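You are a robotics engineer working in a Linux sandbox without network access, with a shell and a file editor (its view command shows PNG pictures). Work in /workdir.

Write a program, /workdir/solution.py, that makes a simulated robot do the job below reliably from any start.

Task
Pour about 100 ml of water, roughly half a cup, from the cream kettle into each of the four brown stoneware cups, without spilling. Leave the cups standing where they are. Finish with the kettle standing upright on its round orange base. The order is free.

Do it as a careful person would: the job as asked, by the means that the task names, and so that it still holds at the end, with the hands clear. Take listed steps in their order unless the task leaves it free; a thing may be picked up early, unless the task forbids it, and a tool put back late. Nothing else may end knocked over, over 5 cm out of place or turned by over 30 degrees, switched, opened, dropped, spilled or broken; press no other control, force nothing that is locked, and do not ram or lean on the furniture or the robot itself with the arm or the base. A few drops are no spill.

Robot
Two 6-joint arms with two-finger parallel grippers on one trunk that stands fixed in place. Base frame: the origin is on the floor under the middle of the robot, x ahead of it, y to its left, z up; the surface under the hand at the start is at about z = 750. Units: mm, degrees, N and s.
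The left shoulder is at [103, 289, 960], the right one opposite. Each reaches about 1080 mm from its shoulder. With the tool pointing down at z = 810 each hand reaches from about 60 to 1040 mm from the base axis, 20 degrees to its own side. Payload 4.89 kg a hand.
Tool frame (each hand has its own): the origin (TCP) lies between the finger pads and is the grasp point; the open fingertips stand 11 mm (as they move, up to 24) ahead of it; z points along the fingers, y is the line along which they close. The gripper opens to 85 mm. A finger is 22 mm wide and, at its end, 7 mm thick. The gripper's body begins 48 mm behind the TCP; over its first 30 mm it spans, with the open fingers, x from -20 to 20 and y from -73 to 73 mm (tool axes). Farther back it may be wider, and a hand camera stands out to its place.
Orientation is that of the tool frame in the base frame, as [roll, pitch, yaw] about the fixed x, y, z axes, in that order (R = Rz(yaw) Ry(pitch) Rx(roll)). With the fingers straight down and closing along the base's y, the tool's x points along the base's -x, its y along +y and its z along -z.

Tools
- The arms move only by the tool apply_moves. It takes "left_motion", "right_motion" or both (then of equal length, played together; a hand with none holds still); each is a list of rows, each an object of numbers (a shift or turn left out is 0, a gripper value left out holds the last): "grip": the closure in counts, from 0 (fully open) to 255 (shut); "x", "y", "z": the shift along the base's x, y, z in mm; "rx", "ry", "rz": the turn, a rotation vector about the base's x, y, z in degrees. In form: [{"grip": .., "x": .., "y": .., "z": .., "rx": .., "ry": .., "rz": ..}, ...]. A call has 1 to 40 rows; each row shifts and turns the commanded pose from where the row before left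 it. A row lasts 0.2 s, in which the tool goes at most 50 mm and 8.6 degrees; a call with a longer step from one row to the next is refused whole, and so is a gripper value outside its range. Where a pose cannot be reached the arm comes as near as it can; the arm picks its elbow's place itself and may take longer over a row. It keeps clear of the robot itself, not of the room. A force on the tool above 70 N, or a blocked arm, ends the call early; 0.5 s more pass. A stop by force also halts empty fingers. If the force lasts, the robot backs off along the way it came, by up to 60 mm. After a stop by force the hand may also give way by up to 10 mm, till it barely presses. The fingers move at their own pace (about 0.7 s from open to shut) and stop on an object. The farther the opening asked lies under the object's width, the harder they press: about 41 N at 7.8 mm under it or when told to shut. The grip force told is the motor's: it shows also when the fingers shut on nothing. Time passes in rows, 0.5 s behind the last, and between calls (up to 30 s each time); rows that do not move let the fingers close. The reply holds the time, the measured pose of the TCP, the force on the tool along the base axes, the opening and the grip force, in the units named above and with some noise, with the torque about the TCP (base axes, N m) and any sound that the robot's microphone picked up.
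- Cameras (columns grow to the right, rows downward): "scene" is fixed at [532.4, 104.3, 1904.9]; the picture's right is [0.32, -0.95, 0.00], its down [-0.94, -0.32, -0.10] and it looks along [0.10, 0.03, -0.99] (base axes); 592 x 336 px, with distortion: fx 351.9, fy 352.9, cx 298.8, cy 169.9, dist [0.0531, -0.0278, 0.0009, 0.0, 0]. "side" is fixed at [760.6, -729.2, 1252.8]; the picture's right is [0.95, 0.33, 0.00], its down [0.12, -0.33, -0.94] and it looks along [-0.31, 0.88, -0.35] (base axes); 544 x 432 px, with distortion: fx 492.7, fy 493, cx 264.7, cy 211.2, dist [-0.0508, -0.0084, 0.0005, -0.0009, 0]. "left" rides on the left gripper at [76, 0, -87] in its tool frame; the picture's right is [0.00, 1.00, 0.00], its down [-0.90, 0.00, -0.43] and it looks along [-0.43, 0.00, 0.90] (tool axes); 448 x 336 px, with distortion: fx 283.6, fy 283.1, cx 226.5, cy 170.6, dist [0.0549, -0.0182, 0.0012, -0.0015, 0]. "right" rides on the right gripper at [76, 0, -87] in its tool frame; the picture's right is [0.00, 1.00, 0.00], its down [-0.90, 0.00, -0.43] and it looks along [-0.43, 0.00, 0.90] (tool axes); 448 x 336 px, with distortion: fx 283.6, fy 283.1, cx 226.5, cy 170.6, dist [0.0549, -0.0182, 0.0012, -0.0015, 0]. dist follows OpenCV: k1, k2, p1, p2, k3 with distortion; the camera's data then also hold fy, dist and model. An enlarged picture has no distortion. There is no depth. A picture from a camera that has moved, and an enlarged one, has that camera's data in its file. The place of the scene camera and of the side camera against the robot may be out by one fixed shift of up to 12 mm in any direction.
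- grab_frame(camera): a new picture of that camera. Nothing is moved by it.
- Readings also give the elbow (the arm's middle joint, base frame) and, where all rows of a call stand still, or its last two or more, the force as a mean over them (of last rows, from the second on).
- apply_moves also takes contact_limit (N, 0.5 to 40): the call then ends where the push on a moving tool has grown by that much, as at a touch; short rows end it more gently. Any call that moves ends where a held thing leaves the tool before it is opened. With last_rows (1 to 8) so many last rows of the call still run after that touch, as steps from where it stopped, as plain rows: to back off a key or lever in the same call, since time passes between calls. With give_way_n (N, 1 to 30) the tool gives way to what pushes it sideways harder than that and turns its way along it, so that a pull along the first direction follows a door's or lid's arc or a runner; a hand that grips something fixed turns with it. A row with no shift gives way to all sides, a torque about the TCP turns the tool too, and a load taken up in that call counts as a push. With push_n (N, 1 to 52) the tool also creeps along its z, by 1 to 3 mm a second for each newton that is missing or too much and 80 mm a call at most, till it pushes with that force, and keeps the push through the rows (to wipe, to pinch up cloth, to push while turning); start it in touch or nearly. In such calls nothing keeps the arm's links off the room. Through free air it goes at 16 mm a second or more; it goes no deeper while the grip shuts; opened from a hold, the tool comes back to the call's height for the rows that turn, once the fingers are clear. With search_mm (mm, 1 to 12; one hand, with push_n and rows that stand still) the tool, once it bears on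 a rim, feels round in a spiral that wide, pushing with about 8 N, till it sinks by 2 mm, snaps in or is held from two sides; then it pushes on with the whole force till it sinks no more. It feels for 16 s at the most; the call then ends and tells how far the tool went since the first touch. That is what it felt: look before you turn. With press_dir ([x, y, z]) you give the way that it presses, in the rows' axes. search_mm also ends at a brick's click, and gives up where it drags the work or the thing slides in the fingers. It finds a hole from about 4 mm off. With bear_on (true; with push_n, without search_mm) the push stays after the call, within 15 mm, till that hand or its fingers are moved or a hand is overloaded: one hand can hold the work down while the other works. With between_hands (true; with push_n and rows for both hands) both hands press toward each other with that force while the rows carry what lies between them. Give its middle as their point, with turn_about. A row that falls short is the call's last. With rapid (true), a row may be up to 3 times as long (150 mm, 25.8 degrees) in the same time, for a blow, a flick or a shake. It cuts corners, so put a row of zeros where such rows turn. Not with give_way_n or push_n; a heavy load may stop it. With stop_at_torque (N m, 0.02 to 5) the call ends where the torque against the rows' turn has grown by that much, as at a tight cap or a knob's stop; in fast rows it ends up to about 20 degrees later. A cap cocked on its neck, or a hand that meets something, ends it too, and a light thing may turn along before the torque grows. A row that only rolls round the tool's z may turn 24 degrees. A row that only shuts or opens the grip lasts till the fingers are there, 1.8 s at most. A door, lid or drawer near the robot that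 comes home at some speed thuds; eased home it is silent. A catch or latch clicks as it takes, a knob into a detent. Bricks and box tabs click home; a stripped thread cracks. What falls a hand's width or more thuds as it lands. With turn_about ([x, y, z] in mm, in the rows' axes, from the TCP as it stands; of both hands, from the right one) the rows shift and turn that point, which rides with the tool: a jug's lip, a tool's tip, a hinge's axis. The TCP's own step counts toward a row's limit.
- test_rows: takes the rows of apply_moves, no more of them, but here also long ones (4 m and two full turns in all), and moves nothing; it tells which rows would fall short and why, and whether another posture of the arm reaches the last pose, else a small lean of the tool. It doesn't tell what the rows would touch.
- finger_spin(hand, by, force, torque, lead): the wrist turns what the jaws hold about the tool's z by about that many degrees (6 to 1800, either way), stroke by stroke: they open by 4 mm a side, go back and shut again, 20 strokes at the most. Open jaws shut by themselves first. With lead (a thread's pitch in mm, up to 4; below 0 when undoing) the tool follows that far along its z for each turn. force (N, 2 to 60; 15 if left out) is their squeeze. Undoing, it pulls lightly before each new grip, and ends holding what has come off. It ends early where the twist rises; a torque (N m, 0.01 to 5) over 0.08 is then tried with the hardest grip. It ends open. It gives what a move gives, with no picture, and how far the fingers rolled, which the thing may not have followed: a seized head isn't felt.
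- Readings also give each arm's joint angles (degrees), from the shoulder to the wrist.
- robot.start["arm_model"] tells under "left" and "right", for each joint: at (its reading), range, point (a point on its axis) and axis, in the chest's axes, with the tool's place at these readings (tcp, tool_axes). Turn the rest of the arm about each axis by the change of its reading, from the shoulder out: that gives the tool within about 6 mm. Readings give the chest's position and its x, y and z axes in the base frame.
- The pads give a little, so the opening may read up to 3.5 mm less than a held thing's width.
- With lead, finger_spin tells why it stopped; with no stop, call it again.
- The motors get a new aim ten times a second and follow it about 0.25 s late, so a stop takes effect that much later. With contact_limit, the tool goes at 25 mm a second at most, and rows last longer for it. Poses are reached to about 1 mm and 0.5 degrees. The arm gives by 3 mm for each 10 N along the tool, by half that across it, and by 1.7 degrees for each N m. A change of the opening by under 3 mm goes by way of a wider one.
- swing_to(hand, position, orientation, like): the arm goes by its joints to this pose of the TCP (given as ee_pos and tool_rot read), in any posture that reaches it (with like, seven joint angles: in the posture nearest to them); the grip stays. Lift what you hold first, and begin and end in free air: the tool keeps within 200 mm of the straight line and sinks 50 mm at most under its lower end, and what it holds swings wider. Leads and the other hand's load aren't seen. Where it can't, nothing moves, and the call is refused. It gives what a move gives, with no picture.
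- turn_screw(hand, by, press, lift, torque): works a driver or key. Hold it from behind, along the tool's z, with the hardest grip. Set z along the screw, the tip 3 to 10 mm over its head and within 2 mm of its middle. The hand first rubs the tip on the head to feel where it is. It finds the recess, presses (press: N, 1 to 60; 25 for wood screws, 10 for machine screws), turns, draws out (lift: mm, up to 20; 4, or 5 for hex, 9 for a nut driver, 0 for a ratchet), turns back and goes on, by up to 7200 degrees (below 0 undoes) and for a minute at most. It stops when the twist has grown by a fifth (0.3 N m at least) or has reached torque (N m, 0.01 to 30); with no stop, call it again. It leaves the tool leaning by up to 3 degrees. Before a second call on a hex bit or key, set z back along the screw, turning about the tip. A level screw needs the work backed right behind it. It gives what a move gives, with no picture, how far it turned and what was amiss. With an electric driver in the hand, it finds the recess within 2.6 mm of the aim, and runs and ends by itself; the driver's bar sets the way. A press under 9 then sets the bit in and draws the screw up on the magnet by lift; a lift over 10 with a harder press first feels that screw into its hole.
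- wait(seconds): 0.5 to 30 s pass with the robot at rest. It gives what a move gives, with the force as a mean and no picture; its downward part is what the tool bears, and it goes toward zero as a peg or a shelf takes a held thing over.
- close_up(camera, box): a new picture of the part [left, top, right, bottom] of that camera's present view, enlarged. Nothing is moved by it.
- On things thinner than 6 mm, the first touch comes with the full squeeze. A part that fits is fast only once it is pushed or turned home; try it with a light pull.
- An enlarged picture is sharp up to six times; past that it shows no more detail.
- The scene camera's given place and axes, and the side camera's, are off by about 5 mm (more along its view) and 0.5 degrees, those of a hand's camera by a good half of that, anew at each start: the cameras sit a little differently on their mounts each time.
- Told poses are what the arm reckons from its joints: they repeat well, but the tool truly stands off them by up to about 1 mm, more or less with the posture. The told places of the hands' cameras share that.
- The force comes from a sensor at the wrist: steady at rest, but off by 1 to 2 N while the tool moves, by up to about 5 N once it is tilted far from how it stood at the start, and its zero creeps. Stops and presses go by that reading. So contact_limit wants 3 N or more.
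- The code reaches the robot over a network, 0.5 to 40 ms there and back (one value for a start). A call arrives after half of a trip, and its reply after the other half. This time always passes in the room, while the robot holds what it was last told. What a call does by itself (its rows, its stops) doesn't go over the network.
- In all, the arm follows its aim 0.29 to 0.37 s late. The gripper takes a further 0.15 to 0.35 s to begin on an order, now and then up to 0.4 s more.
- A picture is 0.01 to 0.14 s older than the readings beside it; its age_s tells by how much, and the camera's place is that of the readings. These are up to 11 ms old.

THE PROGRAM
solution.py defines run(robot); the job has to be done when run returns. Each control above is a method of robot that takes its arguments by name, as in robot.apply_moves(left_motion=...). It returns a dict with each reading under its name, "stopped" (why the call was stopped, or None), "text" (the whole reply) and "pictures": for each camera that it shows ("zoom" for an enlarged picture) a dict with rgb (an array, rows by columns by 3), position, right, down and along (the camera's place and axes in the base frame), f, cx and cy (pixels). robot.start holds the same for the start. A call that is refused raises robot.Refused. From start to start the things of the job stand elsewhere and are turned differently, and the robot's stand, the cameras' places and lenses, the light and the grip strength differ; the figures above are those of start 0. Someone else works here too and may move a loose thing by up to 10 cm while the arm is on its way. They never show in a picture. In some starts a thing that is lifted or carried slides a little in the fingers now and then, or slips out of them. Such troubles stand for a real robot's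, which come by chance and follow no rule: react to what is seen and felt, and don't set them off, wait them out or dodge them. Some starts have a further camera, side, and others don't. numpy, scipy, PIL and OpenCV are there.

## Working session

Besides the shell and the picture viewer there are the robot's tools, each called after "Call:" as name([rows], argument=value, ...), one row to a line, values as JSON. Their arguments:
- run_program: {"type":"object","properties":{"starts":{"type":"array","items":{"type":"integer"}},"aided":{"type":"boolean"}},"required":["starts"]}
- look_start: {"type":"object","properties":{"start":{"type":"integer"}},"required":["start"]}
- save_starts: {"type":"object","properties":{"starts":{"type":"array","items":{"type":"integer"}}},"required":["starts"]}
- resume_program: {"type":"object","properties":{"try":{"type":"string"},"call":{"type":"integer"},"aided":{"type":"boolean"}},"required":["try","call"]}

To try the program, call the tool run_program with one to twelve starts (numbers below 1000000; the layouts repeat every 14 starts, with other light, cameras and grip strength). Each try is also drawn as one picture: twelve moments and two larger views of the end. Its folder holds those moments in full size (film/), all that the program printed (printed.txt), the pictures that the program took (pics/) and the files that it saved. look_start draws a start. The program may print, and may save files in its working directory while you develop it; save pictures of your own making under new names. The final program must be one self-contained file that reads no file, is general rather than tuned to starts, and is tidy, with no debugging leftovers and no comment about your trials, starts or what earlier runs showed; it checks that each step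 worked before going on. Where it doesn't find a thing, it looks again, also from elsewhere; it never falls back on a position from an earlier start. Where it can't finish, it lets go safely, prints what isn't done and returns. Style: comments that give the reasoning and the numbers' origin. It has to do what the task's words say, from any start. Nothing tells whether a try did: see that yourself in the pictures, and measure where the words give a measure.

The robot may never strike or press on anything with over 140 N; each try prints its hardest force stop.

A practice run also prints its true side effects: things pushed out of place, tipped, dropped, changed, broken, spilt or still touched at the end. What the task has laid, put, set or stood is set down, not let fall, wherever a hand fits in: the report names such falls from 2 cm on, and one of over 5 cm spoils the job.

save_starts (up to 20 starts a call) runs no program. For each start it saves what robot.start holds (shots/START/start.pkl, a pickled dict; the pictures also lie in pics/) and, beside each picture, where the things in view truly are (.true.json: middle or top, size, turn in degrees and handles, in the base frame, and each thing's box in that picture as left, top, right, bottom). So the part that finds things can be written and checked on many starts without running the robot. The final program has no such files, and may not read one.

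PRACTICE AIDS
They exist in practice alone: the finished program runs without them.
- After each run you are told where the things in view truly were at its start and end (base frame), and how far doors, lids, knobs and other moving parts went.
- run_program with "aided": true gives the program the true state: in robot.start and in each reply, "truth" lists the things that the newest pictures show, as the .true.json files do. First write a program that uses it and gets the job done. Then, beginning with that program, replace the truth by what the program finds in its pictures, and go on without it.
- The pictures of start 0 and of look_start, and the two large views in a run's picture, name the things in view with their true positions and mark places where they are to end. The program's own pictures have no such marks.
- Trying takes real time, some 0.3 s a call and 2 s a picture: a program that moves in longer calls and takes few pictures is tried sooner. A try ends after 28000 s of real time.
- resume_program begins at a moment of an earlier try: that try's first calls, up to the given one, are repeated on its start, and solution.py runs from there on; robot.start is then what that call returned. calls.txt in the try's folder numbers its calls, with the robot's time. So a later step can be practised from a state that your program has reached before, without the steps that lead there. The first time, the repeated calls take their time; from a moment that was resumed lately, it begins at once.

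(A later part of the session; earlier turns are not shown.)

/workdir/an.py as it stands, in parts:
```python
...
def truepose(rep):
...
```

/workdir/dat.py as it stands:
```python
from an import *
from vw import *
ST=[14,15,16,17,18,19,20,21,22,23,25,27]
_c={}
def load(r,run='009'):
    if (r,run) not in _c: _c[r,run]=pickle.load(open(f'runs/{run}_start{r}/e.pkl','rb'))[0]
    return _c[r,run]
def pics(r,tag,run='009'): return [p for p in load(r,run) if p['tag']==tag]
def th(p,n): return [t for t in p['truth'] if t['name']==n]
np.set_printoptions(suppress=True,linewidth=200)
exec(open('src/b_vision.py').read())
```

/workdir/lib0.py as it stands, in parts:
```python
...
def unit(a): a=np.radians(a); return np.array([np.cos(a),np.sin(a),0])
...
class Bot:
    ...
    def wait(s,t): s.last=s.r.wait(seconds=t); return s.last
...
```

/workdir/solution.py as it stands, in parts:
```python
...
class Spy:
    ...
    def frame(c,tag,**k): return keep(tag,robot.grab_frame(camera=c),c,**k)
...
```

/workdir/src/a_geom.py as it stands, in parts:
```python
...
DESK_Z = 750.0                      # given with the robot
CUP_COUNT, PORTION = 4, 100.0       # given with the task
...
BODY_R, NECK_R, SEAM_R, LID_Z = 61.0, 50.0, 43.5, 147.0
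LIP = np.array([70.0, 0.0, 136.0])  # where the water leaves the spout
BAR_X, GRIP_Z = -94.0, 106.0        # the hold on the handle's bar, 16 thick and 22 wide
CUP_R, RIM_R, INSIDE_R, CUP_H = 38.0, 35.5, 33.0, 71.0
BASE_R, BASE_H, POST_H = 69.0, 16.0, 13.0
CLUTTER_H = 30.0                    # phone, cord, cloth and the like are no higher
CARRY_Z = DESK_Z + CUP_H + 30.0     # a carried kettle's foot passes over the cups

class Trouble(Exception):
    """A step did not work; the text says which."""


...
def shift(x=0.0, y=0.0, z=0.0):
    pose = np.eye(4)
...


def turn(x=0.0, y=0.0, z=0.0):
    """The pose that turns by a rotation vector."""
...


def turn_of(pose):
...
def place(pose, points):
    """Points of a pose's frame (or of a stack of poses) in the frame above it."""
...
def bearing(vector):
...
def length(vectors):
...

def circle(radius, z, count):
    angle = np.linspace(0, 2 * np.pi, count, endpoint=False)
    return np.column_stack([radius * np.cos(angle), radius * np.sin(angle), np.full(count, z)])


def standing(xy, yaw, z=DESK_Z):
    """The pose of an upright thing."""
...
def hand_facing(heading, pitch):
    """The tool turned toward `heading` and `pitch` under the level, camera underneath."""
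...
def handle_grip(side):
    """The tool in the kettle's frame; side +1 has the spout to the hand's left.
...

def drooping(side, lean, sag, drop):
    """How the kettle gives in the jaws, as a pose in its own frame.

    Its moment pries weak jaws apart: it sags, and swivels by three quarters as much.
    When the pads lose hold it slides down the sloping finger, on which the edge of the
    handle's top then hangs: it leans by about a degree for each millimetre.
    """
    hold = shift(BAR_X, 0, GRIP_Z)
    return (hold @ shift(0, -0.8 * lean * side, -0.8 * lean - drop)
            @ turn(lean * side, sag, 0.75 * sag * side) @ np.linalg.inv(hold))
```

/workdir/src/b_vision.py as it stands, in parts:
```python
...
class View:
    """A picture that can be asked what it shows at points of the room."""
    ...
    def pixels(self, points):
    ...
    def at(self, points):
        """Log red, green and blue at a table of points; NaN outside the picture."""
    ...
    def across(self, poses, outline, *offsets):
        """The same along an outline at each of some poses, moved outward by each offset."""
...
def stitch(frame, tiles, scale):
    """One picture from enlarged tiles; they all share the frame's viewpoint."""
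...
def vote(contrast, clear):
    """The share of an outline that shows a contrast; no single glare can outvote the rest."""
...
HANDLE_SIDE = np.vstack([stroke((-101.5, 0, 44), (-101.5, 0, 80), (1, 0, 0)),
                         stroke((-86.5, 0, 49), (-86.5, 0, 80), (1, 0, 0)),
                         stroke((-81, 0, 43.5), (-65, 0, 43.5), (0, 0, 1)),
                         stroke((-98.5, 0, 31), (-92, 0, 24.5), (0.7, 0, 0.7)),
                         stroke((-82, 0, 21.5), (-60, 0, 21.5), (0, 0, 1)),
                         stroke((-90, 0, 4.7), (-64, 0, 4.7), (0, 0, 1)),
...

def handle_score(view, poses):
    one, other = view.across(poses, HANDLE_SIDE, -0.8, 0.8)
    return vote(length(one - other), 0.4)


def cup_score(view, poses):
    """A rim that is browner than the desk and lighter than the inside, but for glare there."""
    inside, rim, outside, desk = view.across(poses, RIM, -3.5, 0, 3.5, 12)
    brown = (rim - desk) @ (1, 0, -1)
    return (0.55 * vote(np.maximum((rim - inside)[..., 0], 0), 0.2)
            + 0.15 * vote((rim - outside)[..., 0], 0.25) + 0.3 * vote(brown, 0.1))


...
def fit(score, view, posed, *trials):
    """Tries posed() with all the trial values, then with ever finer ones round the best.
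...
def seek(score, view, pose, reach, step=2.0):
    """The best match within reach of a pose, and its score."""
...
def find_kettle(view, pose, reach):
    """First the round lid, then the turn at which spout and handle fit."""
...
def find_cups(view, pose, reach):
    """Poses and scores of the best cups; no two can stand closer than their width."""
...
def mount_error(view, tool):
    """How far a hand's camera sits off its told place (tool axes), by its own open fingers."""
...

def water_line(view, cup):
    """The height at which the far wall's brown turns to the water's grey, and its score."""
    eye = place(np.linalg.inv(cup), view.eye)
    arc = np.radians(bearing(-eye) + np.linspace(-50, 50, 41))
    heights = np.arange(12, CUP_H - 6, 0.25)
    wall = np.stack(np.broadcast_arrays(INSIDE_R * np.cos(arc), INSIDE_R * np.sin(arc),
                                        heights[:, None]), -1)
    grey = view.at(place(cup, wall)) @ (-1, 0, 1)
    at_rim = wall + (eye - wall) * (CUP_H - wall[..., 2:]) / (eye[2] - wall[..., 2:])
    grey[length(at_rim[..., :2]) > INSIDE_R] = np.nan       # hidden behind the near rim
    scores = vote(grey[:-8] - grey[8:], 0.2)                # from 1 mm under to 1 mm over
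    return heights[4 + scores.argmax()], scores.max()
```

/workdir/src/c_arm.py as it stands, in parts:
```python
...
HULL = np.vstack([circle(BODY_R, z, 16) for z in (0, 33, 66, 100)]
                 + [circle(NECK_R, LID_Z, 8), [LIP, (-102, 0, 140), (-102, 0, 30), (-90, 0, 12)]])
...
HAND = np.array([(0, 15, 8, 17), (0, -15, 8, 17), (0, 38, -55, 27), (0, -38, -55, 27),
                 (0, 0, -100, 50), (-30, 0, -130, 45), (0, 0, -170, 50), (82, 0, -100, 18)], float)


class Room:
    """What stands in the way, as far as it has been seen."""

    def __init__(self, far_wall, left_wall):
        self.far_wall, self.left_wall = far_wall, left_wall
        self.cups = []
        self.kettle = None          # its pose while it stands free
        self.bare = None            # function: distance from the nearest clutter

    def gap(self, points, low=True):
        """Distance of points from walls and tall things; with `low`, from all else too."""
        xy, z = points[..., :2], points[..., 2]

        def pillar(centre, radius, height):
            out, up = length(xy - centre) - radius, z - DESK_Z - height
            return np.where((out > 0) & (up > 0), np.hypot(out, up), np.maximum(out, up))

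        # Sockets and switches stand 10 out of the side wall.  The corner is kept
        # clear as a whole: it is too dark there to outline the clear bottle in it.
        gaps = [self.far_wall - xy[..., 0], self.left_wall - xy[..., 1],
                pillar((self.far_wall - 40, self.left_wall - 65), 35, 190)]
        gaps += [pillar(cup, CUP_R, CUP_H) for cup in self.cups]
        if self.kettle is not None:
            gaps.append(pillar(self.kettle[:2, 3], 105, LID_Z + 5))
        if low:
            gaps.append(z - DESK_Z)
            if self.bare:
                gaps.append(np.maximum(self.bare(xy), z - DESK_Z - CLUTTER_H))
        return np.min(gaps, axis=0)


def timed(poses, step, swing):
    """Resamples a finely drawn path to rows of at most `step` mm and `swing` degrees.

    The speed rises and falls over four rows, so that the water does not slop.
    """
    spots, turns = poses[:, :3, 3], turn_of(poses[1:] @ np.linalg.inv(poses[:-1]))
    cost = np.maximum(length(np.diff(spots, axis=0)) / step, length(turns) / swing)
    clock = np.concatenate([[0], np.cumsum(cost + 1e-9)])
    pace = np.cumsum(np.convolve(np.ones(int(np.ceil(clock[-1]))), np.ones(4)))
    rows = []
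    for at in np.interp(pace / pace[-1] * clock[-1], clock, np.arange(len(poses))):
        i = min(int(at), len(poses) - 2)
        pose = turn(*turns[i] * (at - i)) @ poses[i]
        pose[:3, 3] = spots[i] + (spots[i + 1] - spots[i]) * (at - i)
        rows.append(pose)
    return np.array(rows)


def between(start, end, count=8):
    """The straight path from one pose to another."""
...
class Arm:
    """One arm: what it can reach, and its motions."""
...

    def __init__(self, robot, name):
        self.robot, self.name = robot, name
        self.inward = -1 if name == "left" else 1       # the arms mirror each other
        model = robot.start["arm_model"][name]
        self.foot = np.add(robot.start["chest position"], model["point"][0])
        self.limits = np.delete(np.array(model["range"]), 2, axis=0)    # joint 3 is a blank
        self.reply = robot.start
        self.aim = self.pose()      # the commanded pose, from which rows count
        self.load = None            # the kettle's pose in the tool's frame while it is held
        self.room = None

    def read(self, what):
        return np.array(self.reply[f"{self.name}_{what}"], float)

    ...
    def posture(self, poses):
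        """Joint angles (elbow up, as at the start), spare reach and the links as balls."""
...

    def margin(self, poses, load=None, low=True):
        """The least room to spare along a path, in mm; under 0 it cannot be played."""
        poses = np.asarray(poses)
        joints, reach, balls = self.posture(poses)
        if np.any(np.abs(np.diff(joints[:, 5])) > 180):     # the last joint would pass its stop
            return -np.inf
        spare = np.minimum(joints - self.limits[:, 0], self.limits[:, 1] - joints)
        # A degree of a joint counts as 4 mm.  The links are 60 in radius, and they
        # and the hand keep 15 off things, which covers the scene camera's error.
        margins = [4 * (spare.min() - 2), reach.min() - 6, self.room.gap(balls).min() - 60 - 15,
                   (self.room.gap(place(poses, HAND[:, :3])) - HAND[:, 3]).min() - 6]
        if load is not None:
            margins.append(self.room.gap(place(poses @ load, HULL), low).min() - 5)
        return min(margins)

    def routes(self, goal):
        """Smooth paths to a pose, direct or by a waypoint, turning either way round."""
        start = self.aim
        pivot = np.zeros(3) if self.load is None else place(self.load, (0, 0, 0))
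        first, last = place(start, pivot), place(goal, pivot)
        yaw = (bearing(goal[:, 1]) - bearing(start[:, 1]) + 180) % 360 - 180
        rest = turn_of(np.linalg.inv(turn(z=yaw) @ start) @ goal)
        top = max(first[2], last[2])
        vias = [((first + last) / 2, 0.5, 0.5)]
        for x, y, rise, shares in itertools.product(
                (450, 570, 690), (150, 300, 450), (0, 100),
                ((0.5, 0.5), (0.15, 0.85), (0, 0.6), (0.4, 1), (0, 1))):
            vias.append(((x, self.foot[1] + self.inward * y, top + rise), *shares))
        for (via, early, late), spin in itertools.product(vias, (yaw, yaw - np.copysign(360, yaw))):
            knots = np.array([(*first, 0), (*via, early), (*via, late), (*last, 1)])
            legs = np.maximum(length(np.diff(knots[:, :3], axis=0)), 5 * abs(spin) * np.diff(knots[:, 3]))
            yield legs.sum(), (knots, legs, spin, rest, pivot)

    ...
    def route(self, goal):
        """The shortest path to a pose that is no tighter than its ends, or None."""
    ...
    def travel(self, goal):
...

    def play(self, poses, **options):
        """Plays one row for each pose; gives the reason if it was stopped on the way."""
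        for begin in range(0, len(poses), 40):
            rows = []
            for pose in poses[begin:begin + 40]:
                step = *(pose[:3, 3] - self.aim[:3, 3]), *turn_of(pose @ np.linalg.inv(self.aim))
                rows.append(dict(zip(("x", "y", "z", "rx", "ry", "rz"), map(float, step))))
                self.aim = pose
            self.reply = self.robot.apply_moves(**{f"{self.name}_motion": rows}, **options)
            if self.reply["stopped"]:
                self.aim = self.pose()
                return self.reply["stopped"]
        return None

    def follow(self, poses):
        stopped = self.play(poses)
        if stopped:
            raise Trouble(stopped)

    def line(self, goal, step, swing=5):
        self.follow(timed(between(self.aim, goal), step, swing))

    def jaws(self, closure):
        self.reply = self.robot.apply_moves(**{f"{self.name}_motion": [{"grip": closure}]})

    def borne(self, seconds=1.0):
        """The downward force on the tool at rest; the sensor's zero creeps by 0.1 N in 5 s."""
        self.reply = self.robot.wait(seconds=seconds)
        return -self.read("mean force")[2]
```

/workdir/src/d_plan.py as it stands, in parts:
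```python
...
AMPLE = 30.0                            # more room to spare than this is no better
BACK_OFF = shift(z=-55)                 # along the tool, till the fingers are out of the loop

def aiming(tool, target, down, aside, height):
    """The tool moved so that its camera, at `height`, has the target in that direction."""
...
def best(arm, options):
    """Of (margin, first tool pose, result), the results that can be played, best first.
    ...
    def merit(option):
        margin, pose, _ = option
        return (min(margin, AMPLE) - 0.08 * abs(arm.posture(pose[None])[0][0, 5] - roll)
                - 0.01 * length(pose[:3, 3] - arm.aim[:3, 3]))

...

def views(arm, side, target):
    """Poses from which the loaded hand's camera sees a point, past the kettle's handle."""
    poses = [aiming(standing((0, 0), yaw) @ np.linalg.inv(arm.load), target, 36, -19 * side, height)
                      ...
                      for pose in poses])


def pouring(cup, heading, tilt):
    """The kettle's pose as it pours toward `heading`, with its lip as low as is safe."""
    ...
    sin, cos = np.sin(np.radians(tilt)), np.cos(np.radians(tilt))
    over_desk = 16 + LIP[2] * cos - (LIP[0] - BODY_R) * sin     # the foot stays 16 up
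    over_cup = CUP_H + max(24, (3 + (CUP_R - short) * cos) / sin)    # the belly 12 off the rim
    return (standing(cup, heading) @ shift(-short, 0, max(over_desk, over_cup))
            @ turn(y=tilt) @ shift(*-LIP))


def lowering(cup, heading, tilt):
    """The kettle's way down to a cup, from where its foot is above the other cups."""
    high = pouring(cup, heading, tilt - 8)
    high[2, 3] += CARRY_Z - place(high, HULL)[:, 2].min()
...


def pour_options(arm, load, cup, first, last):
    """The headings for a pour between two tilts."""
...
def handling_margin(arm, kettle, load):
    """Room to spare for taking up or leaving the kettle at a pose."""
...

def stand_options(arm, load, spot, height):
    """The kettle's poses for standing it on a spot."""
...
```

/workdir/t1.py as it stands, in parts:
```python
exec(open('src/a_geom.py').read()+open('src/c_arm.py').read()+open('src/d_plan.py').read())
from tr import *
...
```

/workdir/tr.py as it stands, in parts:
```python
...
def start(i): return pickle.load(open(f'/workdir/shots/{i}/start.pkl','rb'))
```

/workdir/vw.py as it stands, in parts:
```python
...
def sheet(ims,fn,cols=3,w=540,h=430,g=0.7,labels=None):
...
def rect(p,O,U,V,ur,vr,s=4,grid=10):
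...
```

```bash
cd /workdir && cp -r src src_v1 && python - <<'E'
def edit(fn,*pairs):
    s=open(fn).read()
    for a,b in pairs:
        if isinstance(a,tuple):
            i=s.index(a[0]); j=s.index(a[1],i) if a[1] else len(s); s=s[:i]+b+s[j:]
        else:
            assert a in s,a; s=s.replace(a,b)
    open(fn,'w').write(s)
edit('src/a_geom.py',
 (("CLUTTER_H = 30.0","\n\nclass Trouble"),"CARRY_Z = DESK_Z + CUP_H + 50.0     # the foot passes over the cups even if it droops by 35\n"),
 (("def drooping",None),'''def drooping(side, lean, sag):
    """How the kettle gives in the jaws, as a pose in its own frame.

    Its moment pries weak jaws apart: it sags, and swivels by three quarters as much.
    When the pads lose hold it slides down the sloping finger, on which one edge of the
    handle's top then hangs, so a slide always shows as a lean (ratios as measured).
    """
    hold, slide = shift(BAR_X, 0, GRIP_Z), 1.2 * max(lean - 3, 0)
    return (hold @ shift(0, -slide * side, -slide)
            @ turn(lean * side, sag, 0.75 * sag * side) @ np.linalg.inv(hold))


'''))
edit('src/b_vision.py',
 (("def handle_score","def cup_score"),'''def handle_score(view, poses):
    """Both kinds of edge must fit: the upright ones alone fit at any distance."""
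    one, other = view.across(poses, HANDLE_SIDE, -0.8, 0.8)
    contrast, upright = length(one - other), HANDLE_SIDE[:, 1, 0] == 1
    return np.sqrt(vote(contrast[:, upright], 0.4) * vote(contrast[:, ~upright], 0.4))


'''),
 ("def water_line",'''def is_bare(view, spot):
    """Whether the desk round a spot shows no edge sharper than its grain."""
    x, y = np.mgrid[-96:97:4, -96:97:4]
    light = view.at(np.stack([spot[0] + x, spot[1] + y, np.full(x.shape, DESK_Z)], -1))
    edges = np.hypot(*np.gradient(light[..., 2]))
    return edges[np.hypot(x, y) < 96].max() < 0.13


def water_line'''))
edit('src/c_arm.py',
 (("class Room:","def timed"),'''class Room:
    """The poses of the things, as last seen."""

    def __init__(self):
        self.corner = None          # of the desk, between the far and the left wall
        self.base = None
        self.kettle = None          # while it stands free
        self.cups = []

    def gap(self, points, low=True):
        """Distance of points from walls and tall things; with `low`, from desk and base too."""
        xy, height = points[..., :2], points[..., 2] - DESK_Z

        def pillar(pose, radius, top):
            out, up = length(xy - pose[:2, 3]) - radius, points[..., 2] - pose[2, 3] - top
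            return np.where((out > 0) & (up > 0), np.hypot(out, up), np.maximum(out, up))

        gaps = [height if low else height + np.inf] + [pillar(cup, CUP_R, CUP_H) for cup in self.cups]
        if self.corner is not None:
            # A socket stands 10 out of the side wall.  The corner is kept clear as a
            # whole: it is too dark there to outline the clear bottle in it.
            beyond = place(np.linalg.inv(self.corner), points)
            gaps += [-beyond[..., 0], -beyond[..., 1] - 10, pillar(self.corner @ shift(-42, -68), 38, 190)]
        if self.kettle is not None:
            gaps.append(pillar(self.kettle, 105, LID_Z + 5))
        if low and self.base is not None:
            gaps.append(pillar(self.base, BASE_R, BASE_H + POST_H))
        return np.min(gaps, axis=0)


'''),
 ("def __init__(self, robot, name):\n        self.robot, self.name = robot, name","def __init__(self, robot, name, room):\n        self.robot, self.name, self.room = robot, name, room"),
 ("        self.room = None\n","        self.side = None            # from which side it is held\n        self.other = None           # the other arm, which stands still while this one moves\n"),
 (("    def margin(","    def routes"),'''    def margin(self, poses, load=None, low=True):
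        """The least room to spare along a path, in mm; under 0 it should not be played."""
        poses = np.asarray(poses)
        joints, reach, links = self.posture(poses)
        if np.any(np.abs(np.diff(joints[:, 5])) > 180):     # the last joint would pass its stop
            return -np.inf
        spare = np.minimum(joints - self.limits[:, 0], self.limits[:, 1] - joints)
        hand = place(poses, HAND[:, :3])
        # A degree of a joint counts as 4 mm.  What is taken off each gap covers the cameras' error.
        margins = [4 * (spare.min() - 2), reach.min() - 6, self.room.gap(links).min() - LINK_R - 15,
                   (self.room.gap(hand) - HAND[:, 3]).min() - 6, hand[..., 0].min() - TRUNK_X,
                   nearest(np.hstack([hand, links]), self.other.bulk) - 2 * LINK_R - 15]
        if load is not None:
            hull = place(poses @ load, HULL)
            margins += [self.room.gap(hull, low).min() - 5, hull[..., 0].min() - TRUNK_X,
                        nearest(hull, links) - LINK_R, nearest(hull, self.other.bulk) - LINK_R]
        return min(margins)

'''),
 ("def timed(",'''def nearest(points, others):
    return length(points[..., :, None, :] - others[..., None, :, :]).min()


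def timed('''),
 ("(82, 0, -100, 18)], float)\n","(82, 0, -100, 18)], float)\nLINK_R = 60.0\nTRUNK_X = 200.0     # hand and kettle stay ahead of the shoulders' housings\n"),
 ("    def read(self, what):",'''        self.bulk = self.balls()

    def balls(self):
        """The middles of balls that cover the arm and its hand where they stand."""
        return np.vstack([self.posture(self.aim[None])[2][0], place(self.aim, [(0, 0, -40), (20, 0, -130)])])

    def read(self, what):'''),
 ("one moves\n\n        self.bulk","one moves\n        self.bulk"),
 (("    def play(",None),'''    def play(self, poses, **options):
        """Plays one row for each pose; gives the reason if it was stopped on the way."""
        for begin in range(0, len(poses), 40):
            chain = [self.aim, *poses[begin:begin + 40]]
            steps = [(*(pose[:3, 3] - before[:3, 3]), *turn_of(pose @ np.linalg.inv(before)))
                     for before, pose in zip(chain, chain[1:])]
            rows = [dict(zip(("x", "y", "z", "rx", "ry", "rz"), map(float, step))) for step in steps]
            self.reply = self.robot.apply_moves(**{f"{self.name}_motion": rows}, **options)
            self.aim = self.pose() if self.reply["stopped"] else chain[-1]
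            self.bulk = self.balls()
            if self.reply["stopped"]:
                return self.reply["stopped"]
        return None

    def follow(self, poses, **options):
        stopped = self.play(poses, **options)
        if stopped:
            raise Trouble(stopped)
        if apart(self.pose(), self.aim) > 10:       # the kettle's weight bends the arm by 4 mm
            raise Trouble(f"the {self.name} arm fell short of its aim")

    def line(self, goal, step, **options):
        self.follow(timed(between(self.aim, goal), step, 5), **options)

    def jaws(self, closure):
        self.reply = self.robot.apply_moves(**{f"{self.name}_motion": [{"grip": closure}]})

    def has_handle(self):
        """The bar reads 14.5 between the pads, and up to 20 when it pries them apart."""
        return 11 < self.read("grip_width") < 23


'''))
edit('src/a_geom.py',("def circle(",'''def apart(pose, other):
    return length(pose[:3, 3] - other[:3, 3])


def circle('''))
edit('src/d_plan.py',
 ("- 0.01 * length(pose[:3, 3] - arm.aim[:3, 3]))","- 0.01 * apart(pose, arm.aim))"),
 (("def views(","def pouring"),'''def lookouts(arm, kettle, side):
    """Poses from which the empty hand's camera looks down on the kettle's lid."""
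    heading, options = bearing((kettle @ handle_grip(side))[:, 2]), []
    lid = place(kettle, (-15, 0, LID_Z))
    for swing, (pitch, down) in itertools.product(range(-120, 121, 30), ((75, 58), (60, 45))):
        pose = aiming(hand_facing(heading + swing, pitch), lid, down, 0, lid[2] + 175)
        # Steep views from the side of the grip are liked best.
        options.append((min(arm.margin([pose]), down / 2 - abs(swing) / 8), pose, pose))
    return best(arm, options)


def views(arm, target):
    """Poses from which the loaded hand's camera sees a point, past the kettle's handle."""
    options = []
    for yaw, rise in itertools.product(range(0, 360, 15), (0, 45)):
        pose = aiming(turn(z=yaw) @ handle_grip(arm.side), target, 36, -19 * arm.side, CARRY_Z + 105 + rise)
        options.append((min(arm.margin([pose], arm.load), AMPLE - 0.1 * rise), pose, pose))
    return best(arm, options)


'''),
 ("over_desk = 16 + LIP[2] * cos - (LIP[0] - BODY_R) * sin     # the foot stays 16 up","over_desk = 30 + LIP[2] * cos - (LIP[0] - BODY_R) * sin     # the foot clears flat things"),
 ("(standing(cup, heading) @","(standing(cup[:2, 3], heading) @"),
 ("tilt - 8)","tilt - 4)"),
 (("def stand_options",None),'''def stand_options(arm, spot, step):
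    """The poses, `step` degrees apart, in which the held kettle can be stood on a spot."""
    kettles = [spot @ turn(z=yaw) for yaw in range(0, 360, step)]
    return [(handling_margin(arm, kettle, arm.load), kettle @ np.linalg.inv(arm.load), kettle)
            for kettle in kettles]


def easier_side(arm, kettle):
    """The room to spare for taking a standing kettle, and the side that has it."""
    return max((handling_margin(arm, kettle, np.linalg.inv(handle_grip(side))), side) for side in (1, -1))


'''))
open('ed.py','w').write('''def edit(fn,*pairs):
    s=open(fn).read()
    for a,b in pairs:
        if isinstance(a,tuple):
            i=s.index(a[0]); j=s.index(a[1],i) if a[1] else len(s); s=s[:i]+b+s[j:]
        else:
            assert a in s,a; s=s.replace(a,b)
    open(fn,'w').write(s)
''')
E
cat > src/e_job.py <<'E'
# ---------------------------------------------------------------- the job

# True outlines score from about 0.55 up, chance ones under 0.4.
SEEN = 0.45
OPEN, AJAR, SHUT = 0, 160, 255      # ajar is 31 mm: a finger fits between handle and belly
TOUCH = 7.0                         # N: above the sensor's error, too light to upset anything
FULL_TILT, ML_PER_DEGREE = 41.0, 13.6   # where the full kettle begins to run, and how much runs
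ML_PER_MM, EMPTY_Z = 3.13, 10.0     # a cup's content against the height of its water line
CLOSE_ENOUGH = 11.0                 # ml; a smaller top-up is lost in the tilt's own error
SLID = 7.5                          # degrees of lean; from here the grip is taken anew
# Where the hands wait, out of the scene camera's way; the left has further spots to look from.
RESTS = {"left": [(360, 330), (400, -100), (560, 330), (560, -60)], "right": [(330, -480)]}
REST_Z = 1090.0


class Job:
    def __init__(self, robot):
        self.robot, self.room = robot, Room()
        self.left, self.right = Arm(robot, "left", self.room), Arm(robot, "right", self.room)
        self.left.other, self.right.other = self.right, self.left
        self.errors = {camera: np.zeros(3) for camera in ("scene", "left", "right")}
        self.overview = None            # the last survey's picture
        self.stale = True               # whether the room has to be surveyed
        self.water = [0.0] * CUP_COUNT  # what each cup was last seen to hold
        self.brink = FULL_TILT          # the tilt beyond which more water runs

    # -- looking

    def camera(self, arm=None):
        """A view that has a camera's present place, but the picture from the start."""
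        if arm is None:
            return View(self.robot.start["pictures"]["scene"], self.errors["scene"])
        view, moved = View(self.robot.start["pictures"][arm.name], 0), arm.pose() @ np.linalg.inv(arm.home)
        view.eye, view.axes = place(moved, view.eye), view.axes @ moved[:3, :3].T
        return view

    def look(self, arm=None, point=None, radius=0):
        """A new view from a hand's camera or the scene's; enlarged, if a point is given."""
        name = arm.name if arm else "scene"
        error = arm.pose()[:3, :3] @ self.errors[name] if arm else self.errors[name]
        if point is None:
            return View(self.robot.grab_frame(camera=name)["pictures"][name], error)
        camera = self.camera(arm)
        half = radius * camera.picture["f"] / length(point - camera.eye)
        middle = np.clip(camera.pixels(point), half, camera.size - half)
        box = [int(edge) for edge in (*(middle - half), *(middle + half))]
        return View(self.robot.close_up(camera=name, box=box)["pictures"]["zoom"], error)

    def look_at_desk(self):
        """The scene camera's view of the desk, three times enlarged: a rim is then 3 px wide."""
        camera, tiles = self.camera(), []
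        desk = np.array([(x, y, DESK_Z) for x in range(380, 1080, 20) for y in range(-340, 660, 20)])
        ninths = {tuple(cell) for cell in camera.pixels(desk) * 3 // camera.size}
        for cell in sorted(ninths & set(itertools.product(range(3), repeat=2))):
            corners = np.add(cell, [[0], [1]]) * camera.size / 3 + [[-4], [4]]
            box = np.clip(corners, 0, camera.size).astype(int).ravel().tolist()
            tiles.append(self.robot.close_up(camera="scene", box=box)["pictures"]["zoom"])
        self.overview = View(stitch(camera.picture, tiles, 3), self.errors["scene"])
        return self.overview

    def rest(self, arm, number=0):
        spot = RESTS[arm.name][number]
        if arm.load is None:
            arm.travel(shift(*spot, REST_Z) @ hand_facing(0, 90))
        else:
            for kettle in best(arm, stand_options(arm, standing(spot, 0, CARRY_Z), 30))[:1]:
                arm.travel(kettle @ np.linalg.inv(arm.load))

    def tour(self):
        """Views of the desk for as long as they are asked for, with the arm elsewhere each time."""
        self.rest(self.right)
        for number in range(len(RESTS["left"])):
            self.rest(self.left, number)
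            yield self.look_at_desk()
            yield self.look(self.left)

    def survey(self):
        """Finds the walls, the base, the cups and the kettle anew."""
        middle, reach = standing((690, 110), 0), (350, 510)
        finders = {"corner": lambda view: seek(corner_score, view, standing((1000, 600), 0), 180, 3),
                   "base": lambda view: seek(base_score, view, middle, reach, 3)}
        if self.left.load is None:
            finders["kettle"] = lambda view: find_kettle(view, middle, reach)
        cups = []
        for view in self.tour():
            for name, finder in list(finders.items()):
                pose, score = finder(view)
                if score > SEEN:
                    setattr(self.room, name, pose)
                    del finders[name]
            for cup, score in find_cups(view, middle, reach):
                if score > SEEN and len(cups) < CUP_COUNT and all(apart(cup, known) > 60 for known in cups):
                    cups.append(cup)
            if not finders and len(cups) == CUP_COUNT:
                break
        else:
            raise Trouble("not found: " + ", ".join([*finders] + ["a cup"] * (CUP_COUNT - len(cups))))
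        if self.room.cups:      # each cup keeps its number, by the least moves
            self.room.cups = list(min(itertools.permutations(cups),
                                      key=lambda order: sum(map(apart, order, self.room.cups))))
        else:                   # far cups first: the early, shallow tilts leave the arm more reach
            self.room.cups = sorted(cups, key=lambda cup: -length(cup[:3, 3] - self.left.foot))
            self.calibrate()
        self.stale = False

    def calibrate(self):
        """Sets each hand's camera by its fingers, and the scene's by cups that a hand sees too."""
        misses = []
        for arm in (self.left, self.right):
            view = self.look(arm)
            error, score = mount_error(view, arm.pose())
            if score > SEEN:
                self.errors[arm.name] = error
                view.eye = view.eye + arm.pose()[:3, :3] @ error
            for cup in self.room.cups:
                seen, score = seek(cup_score, view, cup, 28)
                if score > SEEN + 0.1:
                    misses.append(seen[:3, 3] - cup[:3, 3])
        if misses:
            self.errors["scene"] = np.median(misses, axis=0)
            self.overview.eye = self.overview.eye + self.errors["scene"]
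            for pose in (self.room.corner, self.room.base, self.room.kettle, *self.room.cups):
                pose[:3, 3] += self.errors["scene"]

    def look_down_on_kettle(self, arm, side):
        for pose in lookouts(arm, self.room.kettle, side)[:3:2]:
            arm.travel(pose)
            kettle, score = find_kettle(self.look(arm), self.room.kettle, 120)
            if score > SEEN:
                self.room.kettle = kettle
                return kettle
        raise Trouble("the kettle is not standing where it was")

    def look_past_kettle(self, score, pose, height, radius):
        """A close view, by the loaded hand, of a cup or the base, and that thing's pose."""
        top = place(pose, (0, 0, height))
        for tool in views(self.left, top)[:7:6]:
            self.left.travel(tool)
            view = self.look(self.left, top, radius + 35)
            seen, likeness = seek(score, view, pose, 24)
            if likeness > SEEN + 0.1:
                return view, seen
        raise Trouble("a cup or the base is not where it was")

    def lean(self, arm):
        """Sees how the kettle hangs in the jaws, and updates the arm's load to that."""
        load = np.linalg.inv(handle_grip(arm.side))
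        kettle = arm.pose() @ load
        _, score, (lean, _) = fit(handle_score, self.look(arm),
                                  lambda *angles: kettle @ drooping(arm.side, *angles),
                                  range(-4, 19), range(-2, 14))
        if not arm.has_handle():
            raise Trouble("the kettle has left the jaws")
        if score < SEEN:
            return np.inf       # it hangs in no way that is known: as bad as a slide
        arm.load = load @ drooping(arm.side, lean, 0)   # the sag goes as it tilts or is set down
        return lean

    # -- handling the kettle

    def take(self, arm, side):
        """Grips the handle and lifts the kettle, unless it is found to need a new plan."""
        grip = handle_grip(side)
        arm.jaws(AJAR)
        kettle = self.look_down_on_kettle(arm, side)
        if handling_margin(arm, kettle, np.linalg.inv(grip)) < TIGHT:
            return
        above = shift(z=70) @ kettle @ grip @ BACK_OFF
        arm.travel(above)
        try:
            arm.line(kettle @ grip @ BACK_OFF, 5, contact_limit=TOUCH)
            kettle, score, _ = fit(handle_score, self.look(arm), lambda x, yaw: kettle @ turn(z=yaw) @ shift(x),
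                                   range(-4, 5), range(-5, 6))
            if score < SEEN + 0.1:
                raise Trouble("the handle is not before the fingers")
            arm.line(kettle @ grip, 5, contact_limit=TOUCH)
            arm.jaws(SHUT)
            if not arm.has_handle():
                raise Trouble("the jaws did not close on the handle")
        except Trouble:
            self.withdraw(arm)
            raise
        arm.side, arm.load, self.room.kettle = side, np.linalg.inv(grip), None
        arm.line(shift(z=CARRY_Z - kettle[2, 3]) @ arm.aim, 12)

    def withdraw(self, arm):
        """Takes the fingers out of the handle and up over the lid."""
        arm.jaws(AJAR)
        arm.load = None
        arm.line(arm.aim @ BACK_OFF, 10)
        arm.line(shift(z=70) @ arm.aim, 25)

    def set_down(self, arm, kettle):
        """Lowers the kettle to a pose till its weight is off the hand, and lets go."""
        high = shift(z=CARRY_Z - kettle[2, 3]) @ kettle
        arm.travel(high @ np.linalg.inv(arm.load))
        self.lean(arm)
        grip = np.linalg.inv(arm.load)
        arm.line(high @ grip, 10)
        # 15 N is a little more than the full kettle weighs.
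        touched = arm.play(timed(between(arm.aim, shift(z=-12) @ kettle @ grip), 4, 5), contact_limit=15)
        if not touched or (arm.aim @ arm.load)[2, 3] > kettle[2, 3] + 9:
            arm.line(high @ grip, 12)
            raise Trouble("the kettle did not come down flat")
        self.room.kettle = kettle
        self.withdraw(arm)

    def put_aside(self, arm):
        """Stands the kettle on bare desk, so that the left hand can take it from there."""
        spots = [(x, y) for x in range(400, 900, 60) for y in range(-220, 400, 60)]
        options = [option for spot in spots if is_bare(self.overview, spot)
                   for option in stand_options(arm, standing(spot, 0), 30)]
        for kettle in best(arm, options):
            if arm is self.left or self.within_left_reach(kettle):
                return self.set_down(arm, kettle)
        raise Trouble("there is no free place for the kettle")

    def within_left_reach(self, kettle):
        """Whether the left hand could take the kettle with ease once the right has gone."""
        bulk, self.right.bulk = self.right.bulk, self.right.foot[None]
        margin, _ = easier_side(self.left, kettle)
        self.right.bulk = bulk
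        return margin > AMPLE

    def hold(self):
        """Ends with the kettle firm in the left hand, the only one that reaches the base."""
        for _ in range(6):
            if self.left.load is not None:
                if self.lean(self.left) < SLID:
                    return
                self.put_aside(self.left)
            (margin, side), arm = easier_side(self.left, self.room.kettle), self.left
            if margin < 8 and easier_side(self.right, self.room.kettle)[0] > margin:
                self.rest(self.left)
                (margin, side), arm = easier_side(self.right, self.room.kettle), self.right
            if margin < TIGHT:
                raise Trouble("no hand has room at the kettle's handle")
            self.take(arm, side)
            if arm is self.right:
                if arm.load is not None:
                    self.put_aside(arm)
                self.rest(arm)
        raise Trouble("the kettle does not stay firm in the hand")

    def recover(self):
        """After a trouble: hands over the things, a held kettle upright, and the room seen anew."""
        for arm in (self.left, self.right):
            arm.reply = self.robot.wait(seconds=0.5)
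            if arm.load is not None and not arm.has_handle():
                self.withdraw(arm)
            if arm.load is not None:
                kettle = arm.aim @ arm.load
                upright = standing(place(kettle, (0, 0, GRIP_Z)), bearing(kettle[:, 1]) - 90, CARRY_Z)
                arm.line(upright @ np.linalg.inv(arm.load), 15)
        if self.right.load is not None:
            self.put_aside(self.right)

    # -- the steps

    def pour(self, cup, amount, watched):
        """Pours about so much; if `watched`, only when the scene camera has the cup in place."""
        arm = self.left
        # 11 degrees short of the brink nothing runs, even from a kettle that sags.
        ready, end = self.brink - 11, self.brink + amount / ML_PER_DEGREE
        if end > 85:
            raise Trouble("the kettle is nearly empty")
        grip = np.linalg.inv(arm.load)
        for heading in best(arm, pour_options(arm, arm.load, cup, ready, end))[:12]:
            down = lowering(cup, heading, ready) @ grip
            if arm.route(down[0]) is not None:
                break
        else:
            raise Trouble("there is no room to pour into a cup")
        arm.travel(down[0])
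        try:
            arm.follow(timed(down, 5, 3), contact_limit=TOUCH)
            rim = place(cup, (0, 0, CUP_H))
            if watched and seek(cup_score, self.look(None, rim, 120), cup, 10)[1] < SEEN:
                return False
            if self.lean(arm) >= SLID:
                return False
            grip = np.linalg.inv(arm.load)
            # A degree a row up to the brink, then 0.4 (27 ml a second); 3 s let the stream die.
            tilts = [*np.arange(ready, self.brink - 1, 1.0), *np.arange(self.brink - 1, end, 0.4), *[end] * 15]
            self.brink = end
            arm.line(pouring(cup, heading, ready) @ grip, 5)
            arm.follow([pouring(cup, heading, tilt) @ grip for tilt in (*tilts, *np.arange(end, ready, -2.0))])
            return True
        finally:
            arm.line(down[0], 20)

    def fill(self, number):
        """Pours into a cup till its water line shows the portion."""
        hidden = False
        for _ in range(8):
            self.hold()
            before = self.room.cups[number]
            view, cup = self.look_past_kettle(cup_score, before, CUP_H, CUP_R)
            self.room.cups[number] = cup
            height, score = water_line(view, cup)
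            if score > SEEN - 0.1:      # low water shows only a short arc
                self.water[number] = ML_PER_MM * (height - EMPTY_Z)
            missing = PORTION - self.water[number]
            if missing < CLOSE_ENOUGH:
                return
            # Water cannot be taken back, so the pour that first finds the brink stays short.
            amount = missing - 25 if self.brink == FULL_TILT else missing
            # A cup that the scene camera missed but that has not moved was behind the arm.
            hidden = not self.pour(cup, amount, watched=not hidden or apart(cup, before) > 5)
            if not hidden:
                self.water[number] = max(self.water[number], 30)    # less lies out of sight
        raise Trouble("a cup does not show its portion")

    def seat(self):
        """Stands the kettle on its base, and sees from above that it is centred and down."""
        self.hold()
        _, self.room.base = self.look_past_kettle(base_score, self.room.base, BASE_H, BASE_R)
        top = self.room.base @ shift(z=BASE_H)
        kettles = best(self.left, stand_options(self.left, top, 6))
        if not kettles:
            raise Trouble("there is no room for the hand at the base")
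        self.set_down(self.left, kettles[0])
        if apart(self.look_down_on_kettle(self.left, self.left.side), top) > 8:
            raise Trouble("the kettle is not seated on its base")

    def persist(self, step, *arguments):
        """Does a step; after a trouble it gets clear, looks round and tries again."""
        for _ in range(4):
            try:
                if self.stale:
                    self.recover()
                    self.survey()
                step(*arguments)
                return True
            except (Trouble, self.robot.Refused) as trouble:
                print(f"Trouble: {trouble}")
                self.stale = True
        return False

    def finish(self):
        """Leaves the kettle standing, if it is still held, and the hands clear."""
        try:
            self.recover()
            if self.left.load is not None:
                self.put_aside(self.left)
            self.rest(self.left)
            self.left.jaws(OPEN)
        except (Trouble, self.robot.Refused) as trouble:
            print(f"Not done: the hands are not clear ({trouble}).")


def run(robot):
    job = Job(robot)
    for number in range(CUP_COUNT):
        job.persist(job.fill, number)
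    seated = job.persist(job.seat)
    job.finish()
    for number, water in enumerate(job.water, 1):
        verdict = "Done" if abs(water - PORTION) < 2 * CLOSE_ENOUGH else "Not done"
        print(f"{verdict}: cup {number} holds about {water:.0f} ml.")
    print("Done: the kettle is on its base." if seated else "Not done: the kettle is not on its base.")
E
python - <<'E'
from ed import edit
edit('src/c_arm.py',("        self.aim = self.pose()      # the commanded pose, from which rows count\n","        self.home = self.pose()     # where the start's picture was taken\n        self.aim = self.home        # the commanded pose, from which rows count\n"))
edit('src/d_plan.py',("BACK_OFF =","TIGHT = -6.0                            # no room to spare but for the allowance for error\nBACK_OFF ="))
E
cat > mk.sh <<'E'
cd /workdir; cat src/a_geom.py src/b_vision.py src/c_arm.py src/d_plan.py src/e_job.py > final.py; cat final.py $1 > solution.py
E
sh mk.sh; python -c "import solution"; 
cat > t3.py <<'E'
from dat import *
Z=np.zeros(3); ims=[]
for r in ST:
    S=pics(r,'scene')[0]; w=stitch(S,pics(r,'tile'),3); v=View(w,Z)
    sp=[(x,y) for x in range(400,900,60) for y in range(-220,400,60) if is_bare(v,(x,y))]
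    p=pics(r,'fingers')[0]; m,s=mount_error(View(p,Z),p['tool']); V=lambda p:View(p,p['tool'][:3,:3]@m)
    p=pics(r,'k_pre')[0]; K=truepose(p)[0]; k,s,_=fit(handle_score,V(p),lambda x,yaw:K@turn(z=yaw)@shift(x),range(-5,6),range(-5,6))
    rng=np.random.default_rng(0); bad=[]
    for i in range(12):
        K2=K@turn(z=rng.uniform(-20,20))@shift(*unit(rng.uniform(0,360))*rng.uniform(25,100)); k,b,_=fit(handle_score,V(p),lambda x,yaw:K2@turn(z=yaw)@shift(x),range(-4,5),range(-5,6)); bad.append((round(b,2),round(length(place(k,(-94,0,0))-place(K,(-94,0,0))))))
    print(r,len(sp),round(s,2),max(bad))
    im=rect(w,(0,0,750),(0,-1,0),(1,0,0),(-650,400),(280,1050),s=0.4,grid=0)
    for x,y in sp: cv2.circle(im,(int((650-y)*.4),int((1050-x)*.4)),3,(255,0,0),-1)
    ims.append(im)
sheet(ims,'v/a.png',cols=4,w=420,h=308,g=0.8)
E
python t3.py
```

```text
14 33 0.78 (np.float32(0.47), 16)
15 16 0.88 (np.float32(0.69), 7)
16 21 0.9 (np.float32(0.55), 12)
17 12 0.93 (np.float32(0.64), 6)
18 23 0.92 (np.float32(0.59), 20)
19 13 0.93 (np.float32(0.54), 6)
20 13 0.93 (np.float32(0.65), 6)
21 19 0.84 (np.float32(0.58), 6)
22 15 0.91 (np.float32(0.5), 21)
23 28 0.91 (np.float32(0.66), 13)
25 14 0.76 (np.float32(0.63), 14)
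27 13 0.89 (np.float32(0.68), 9)
```

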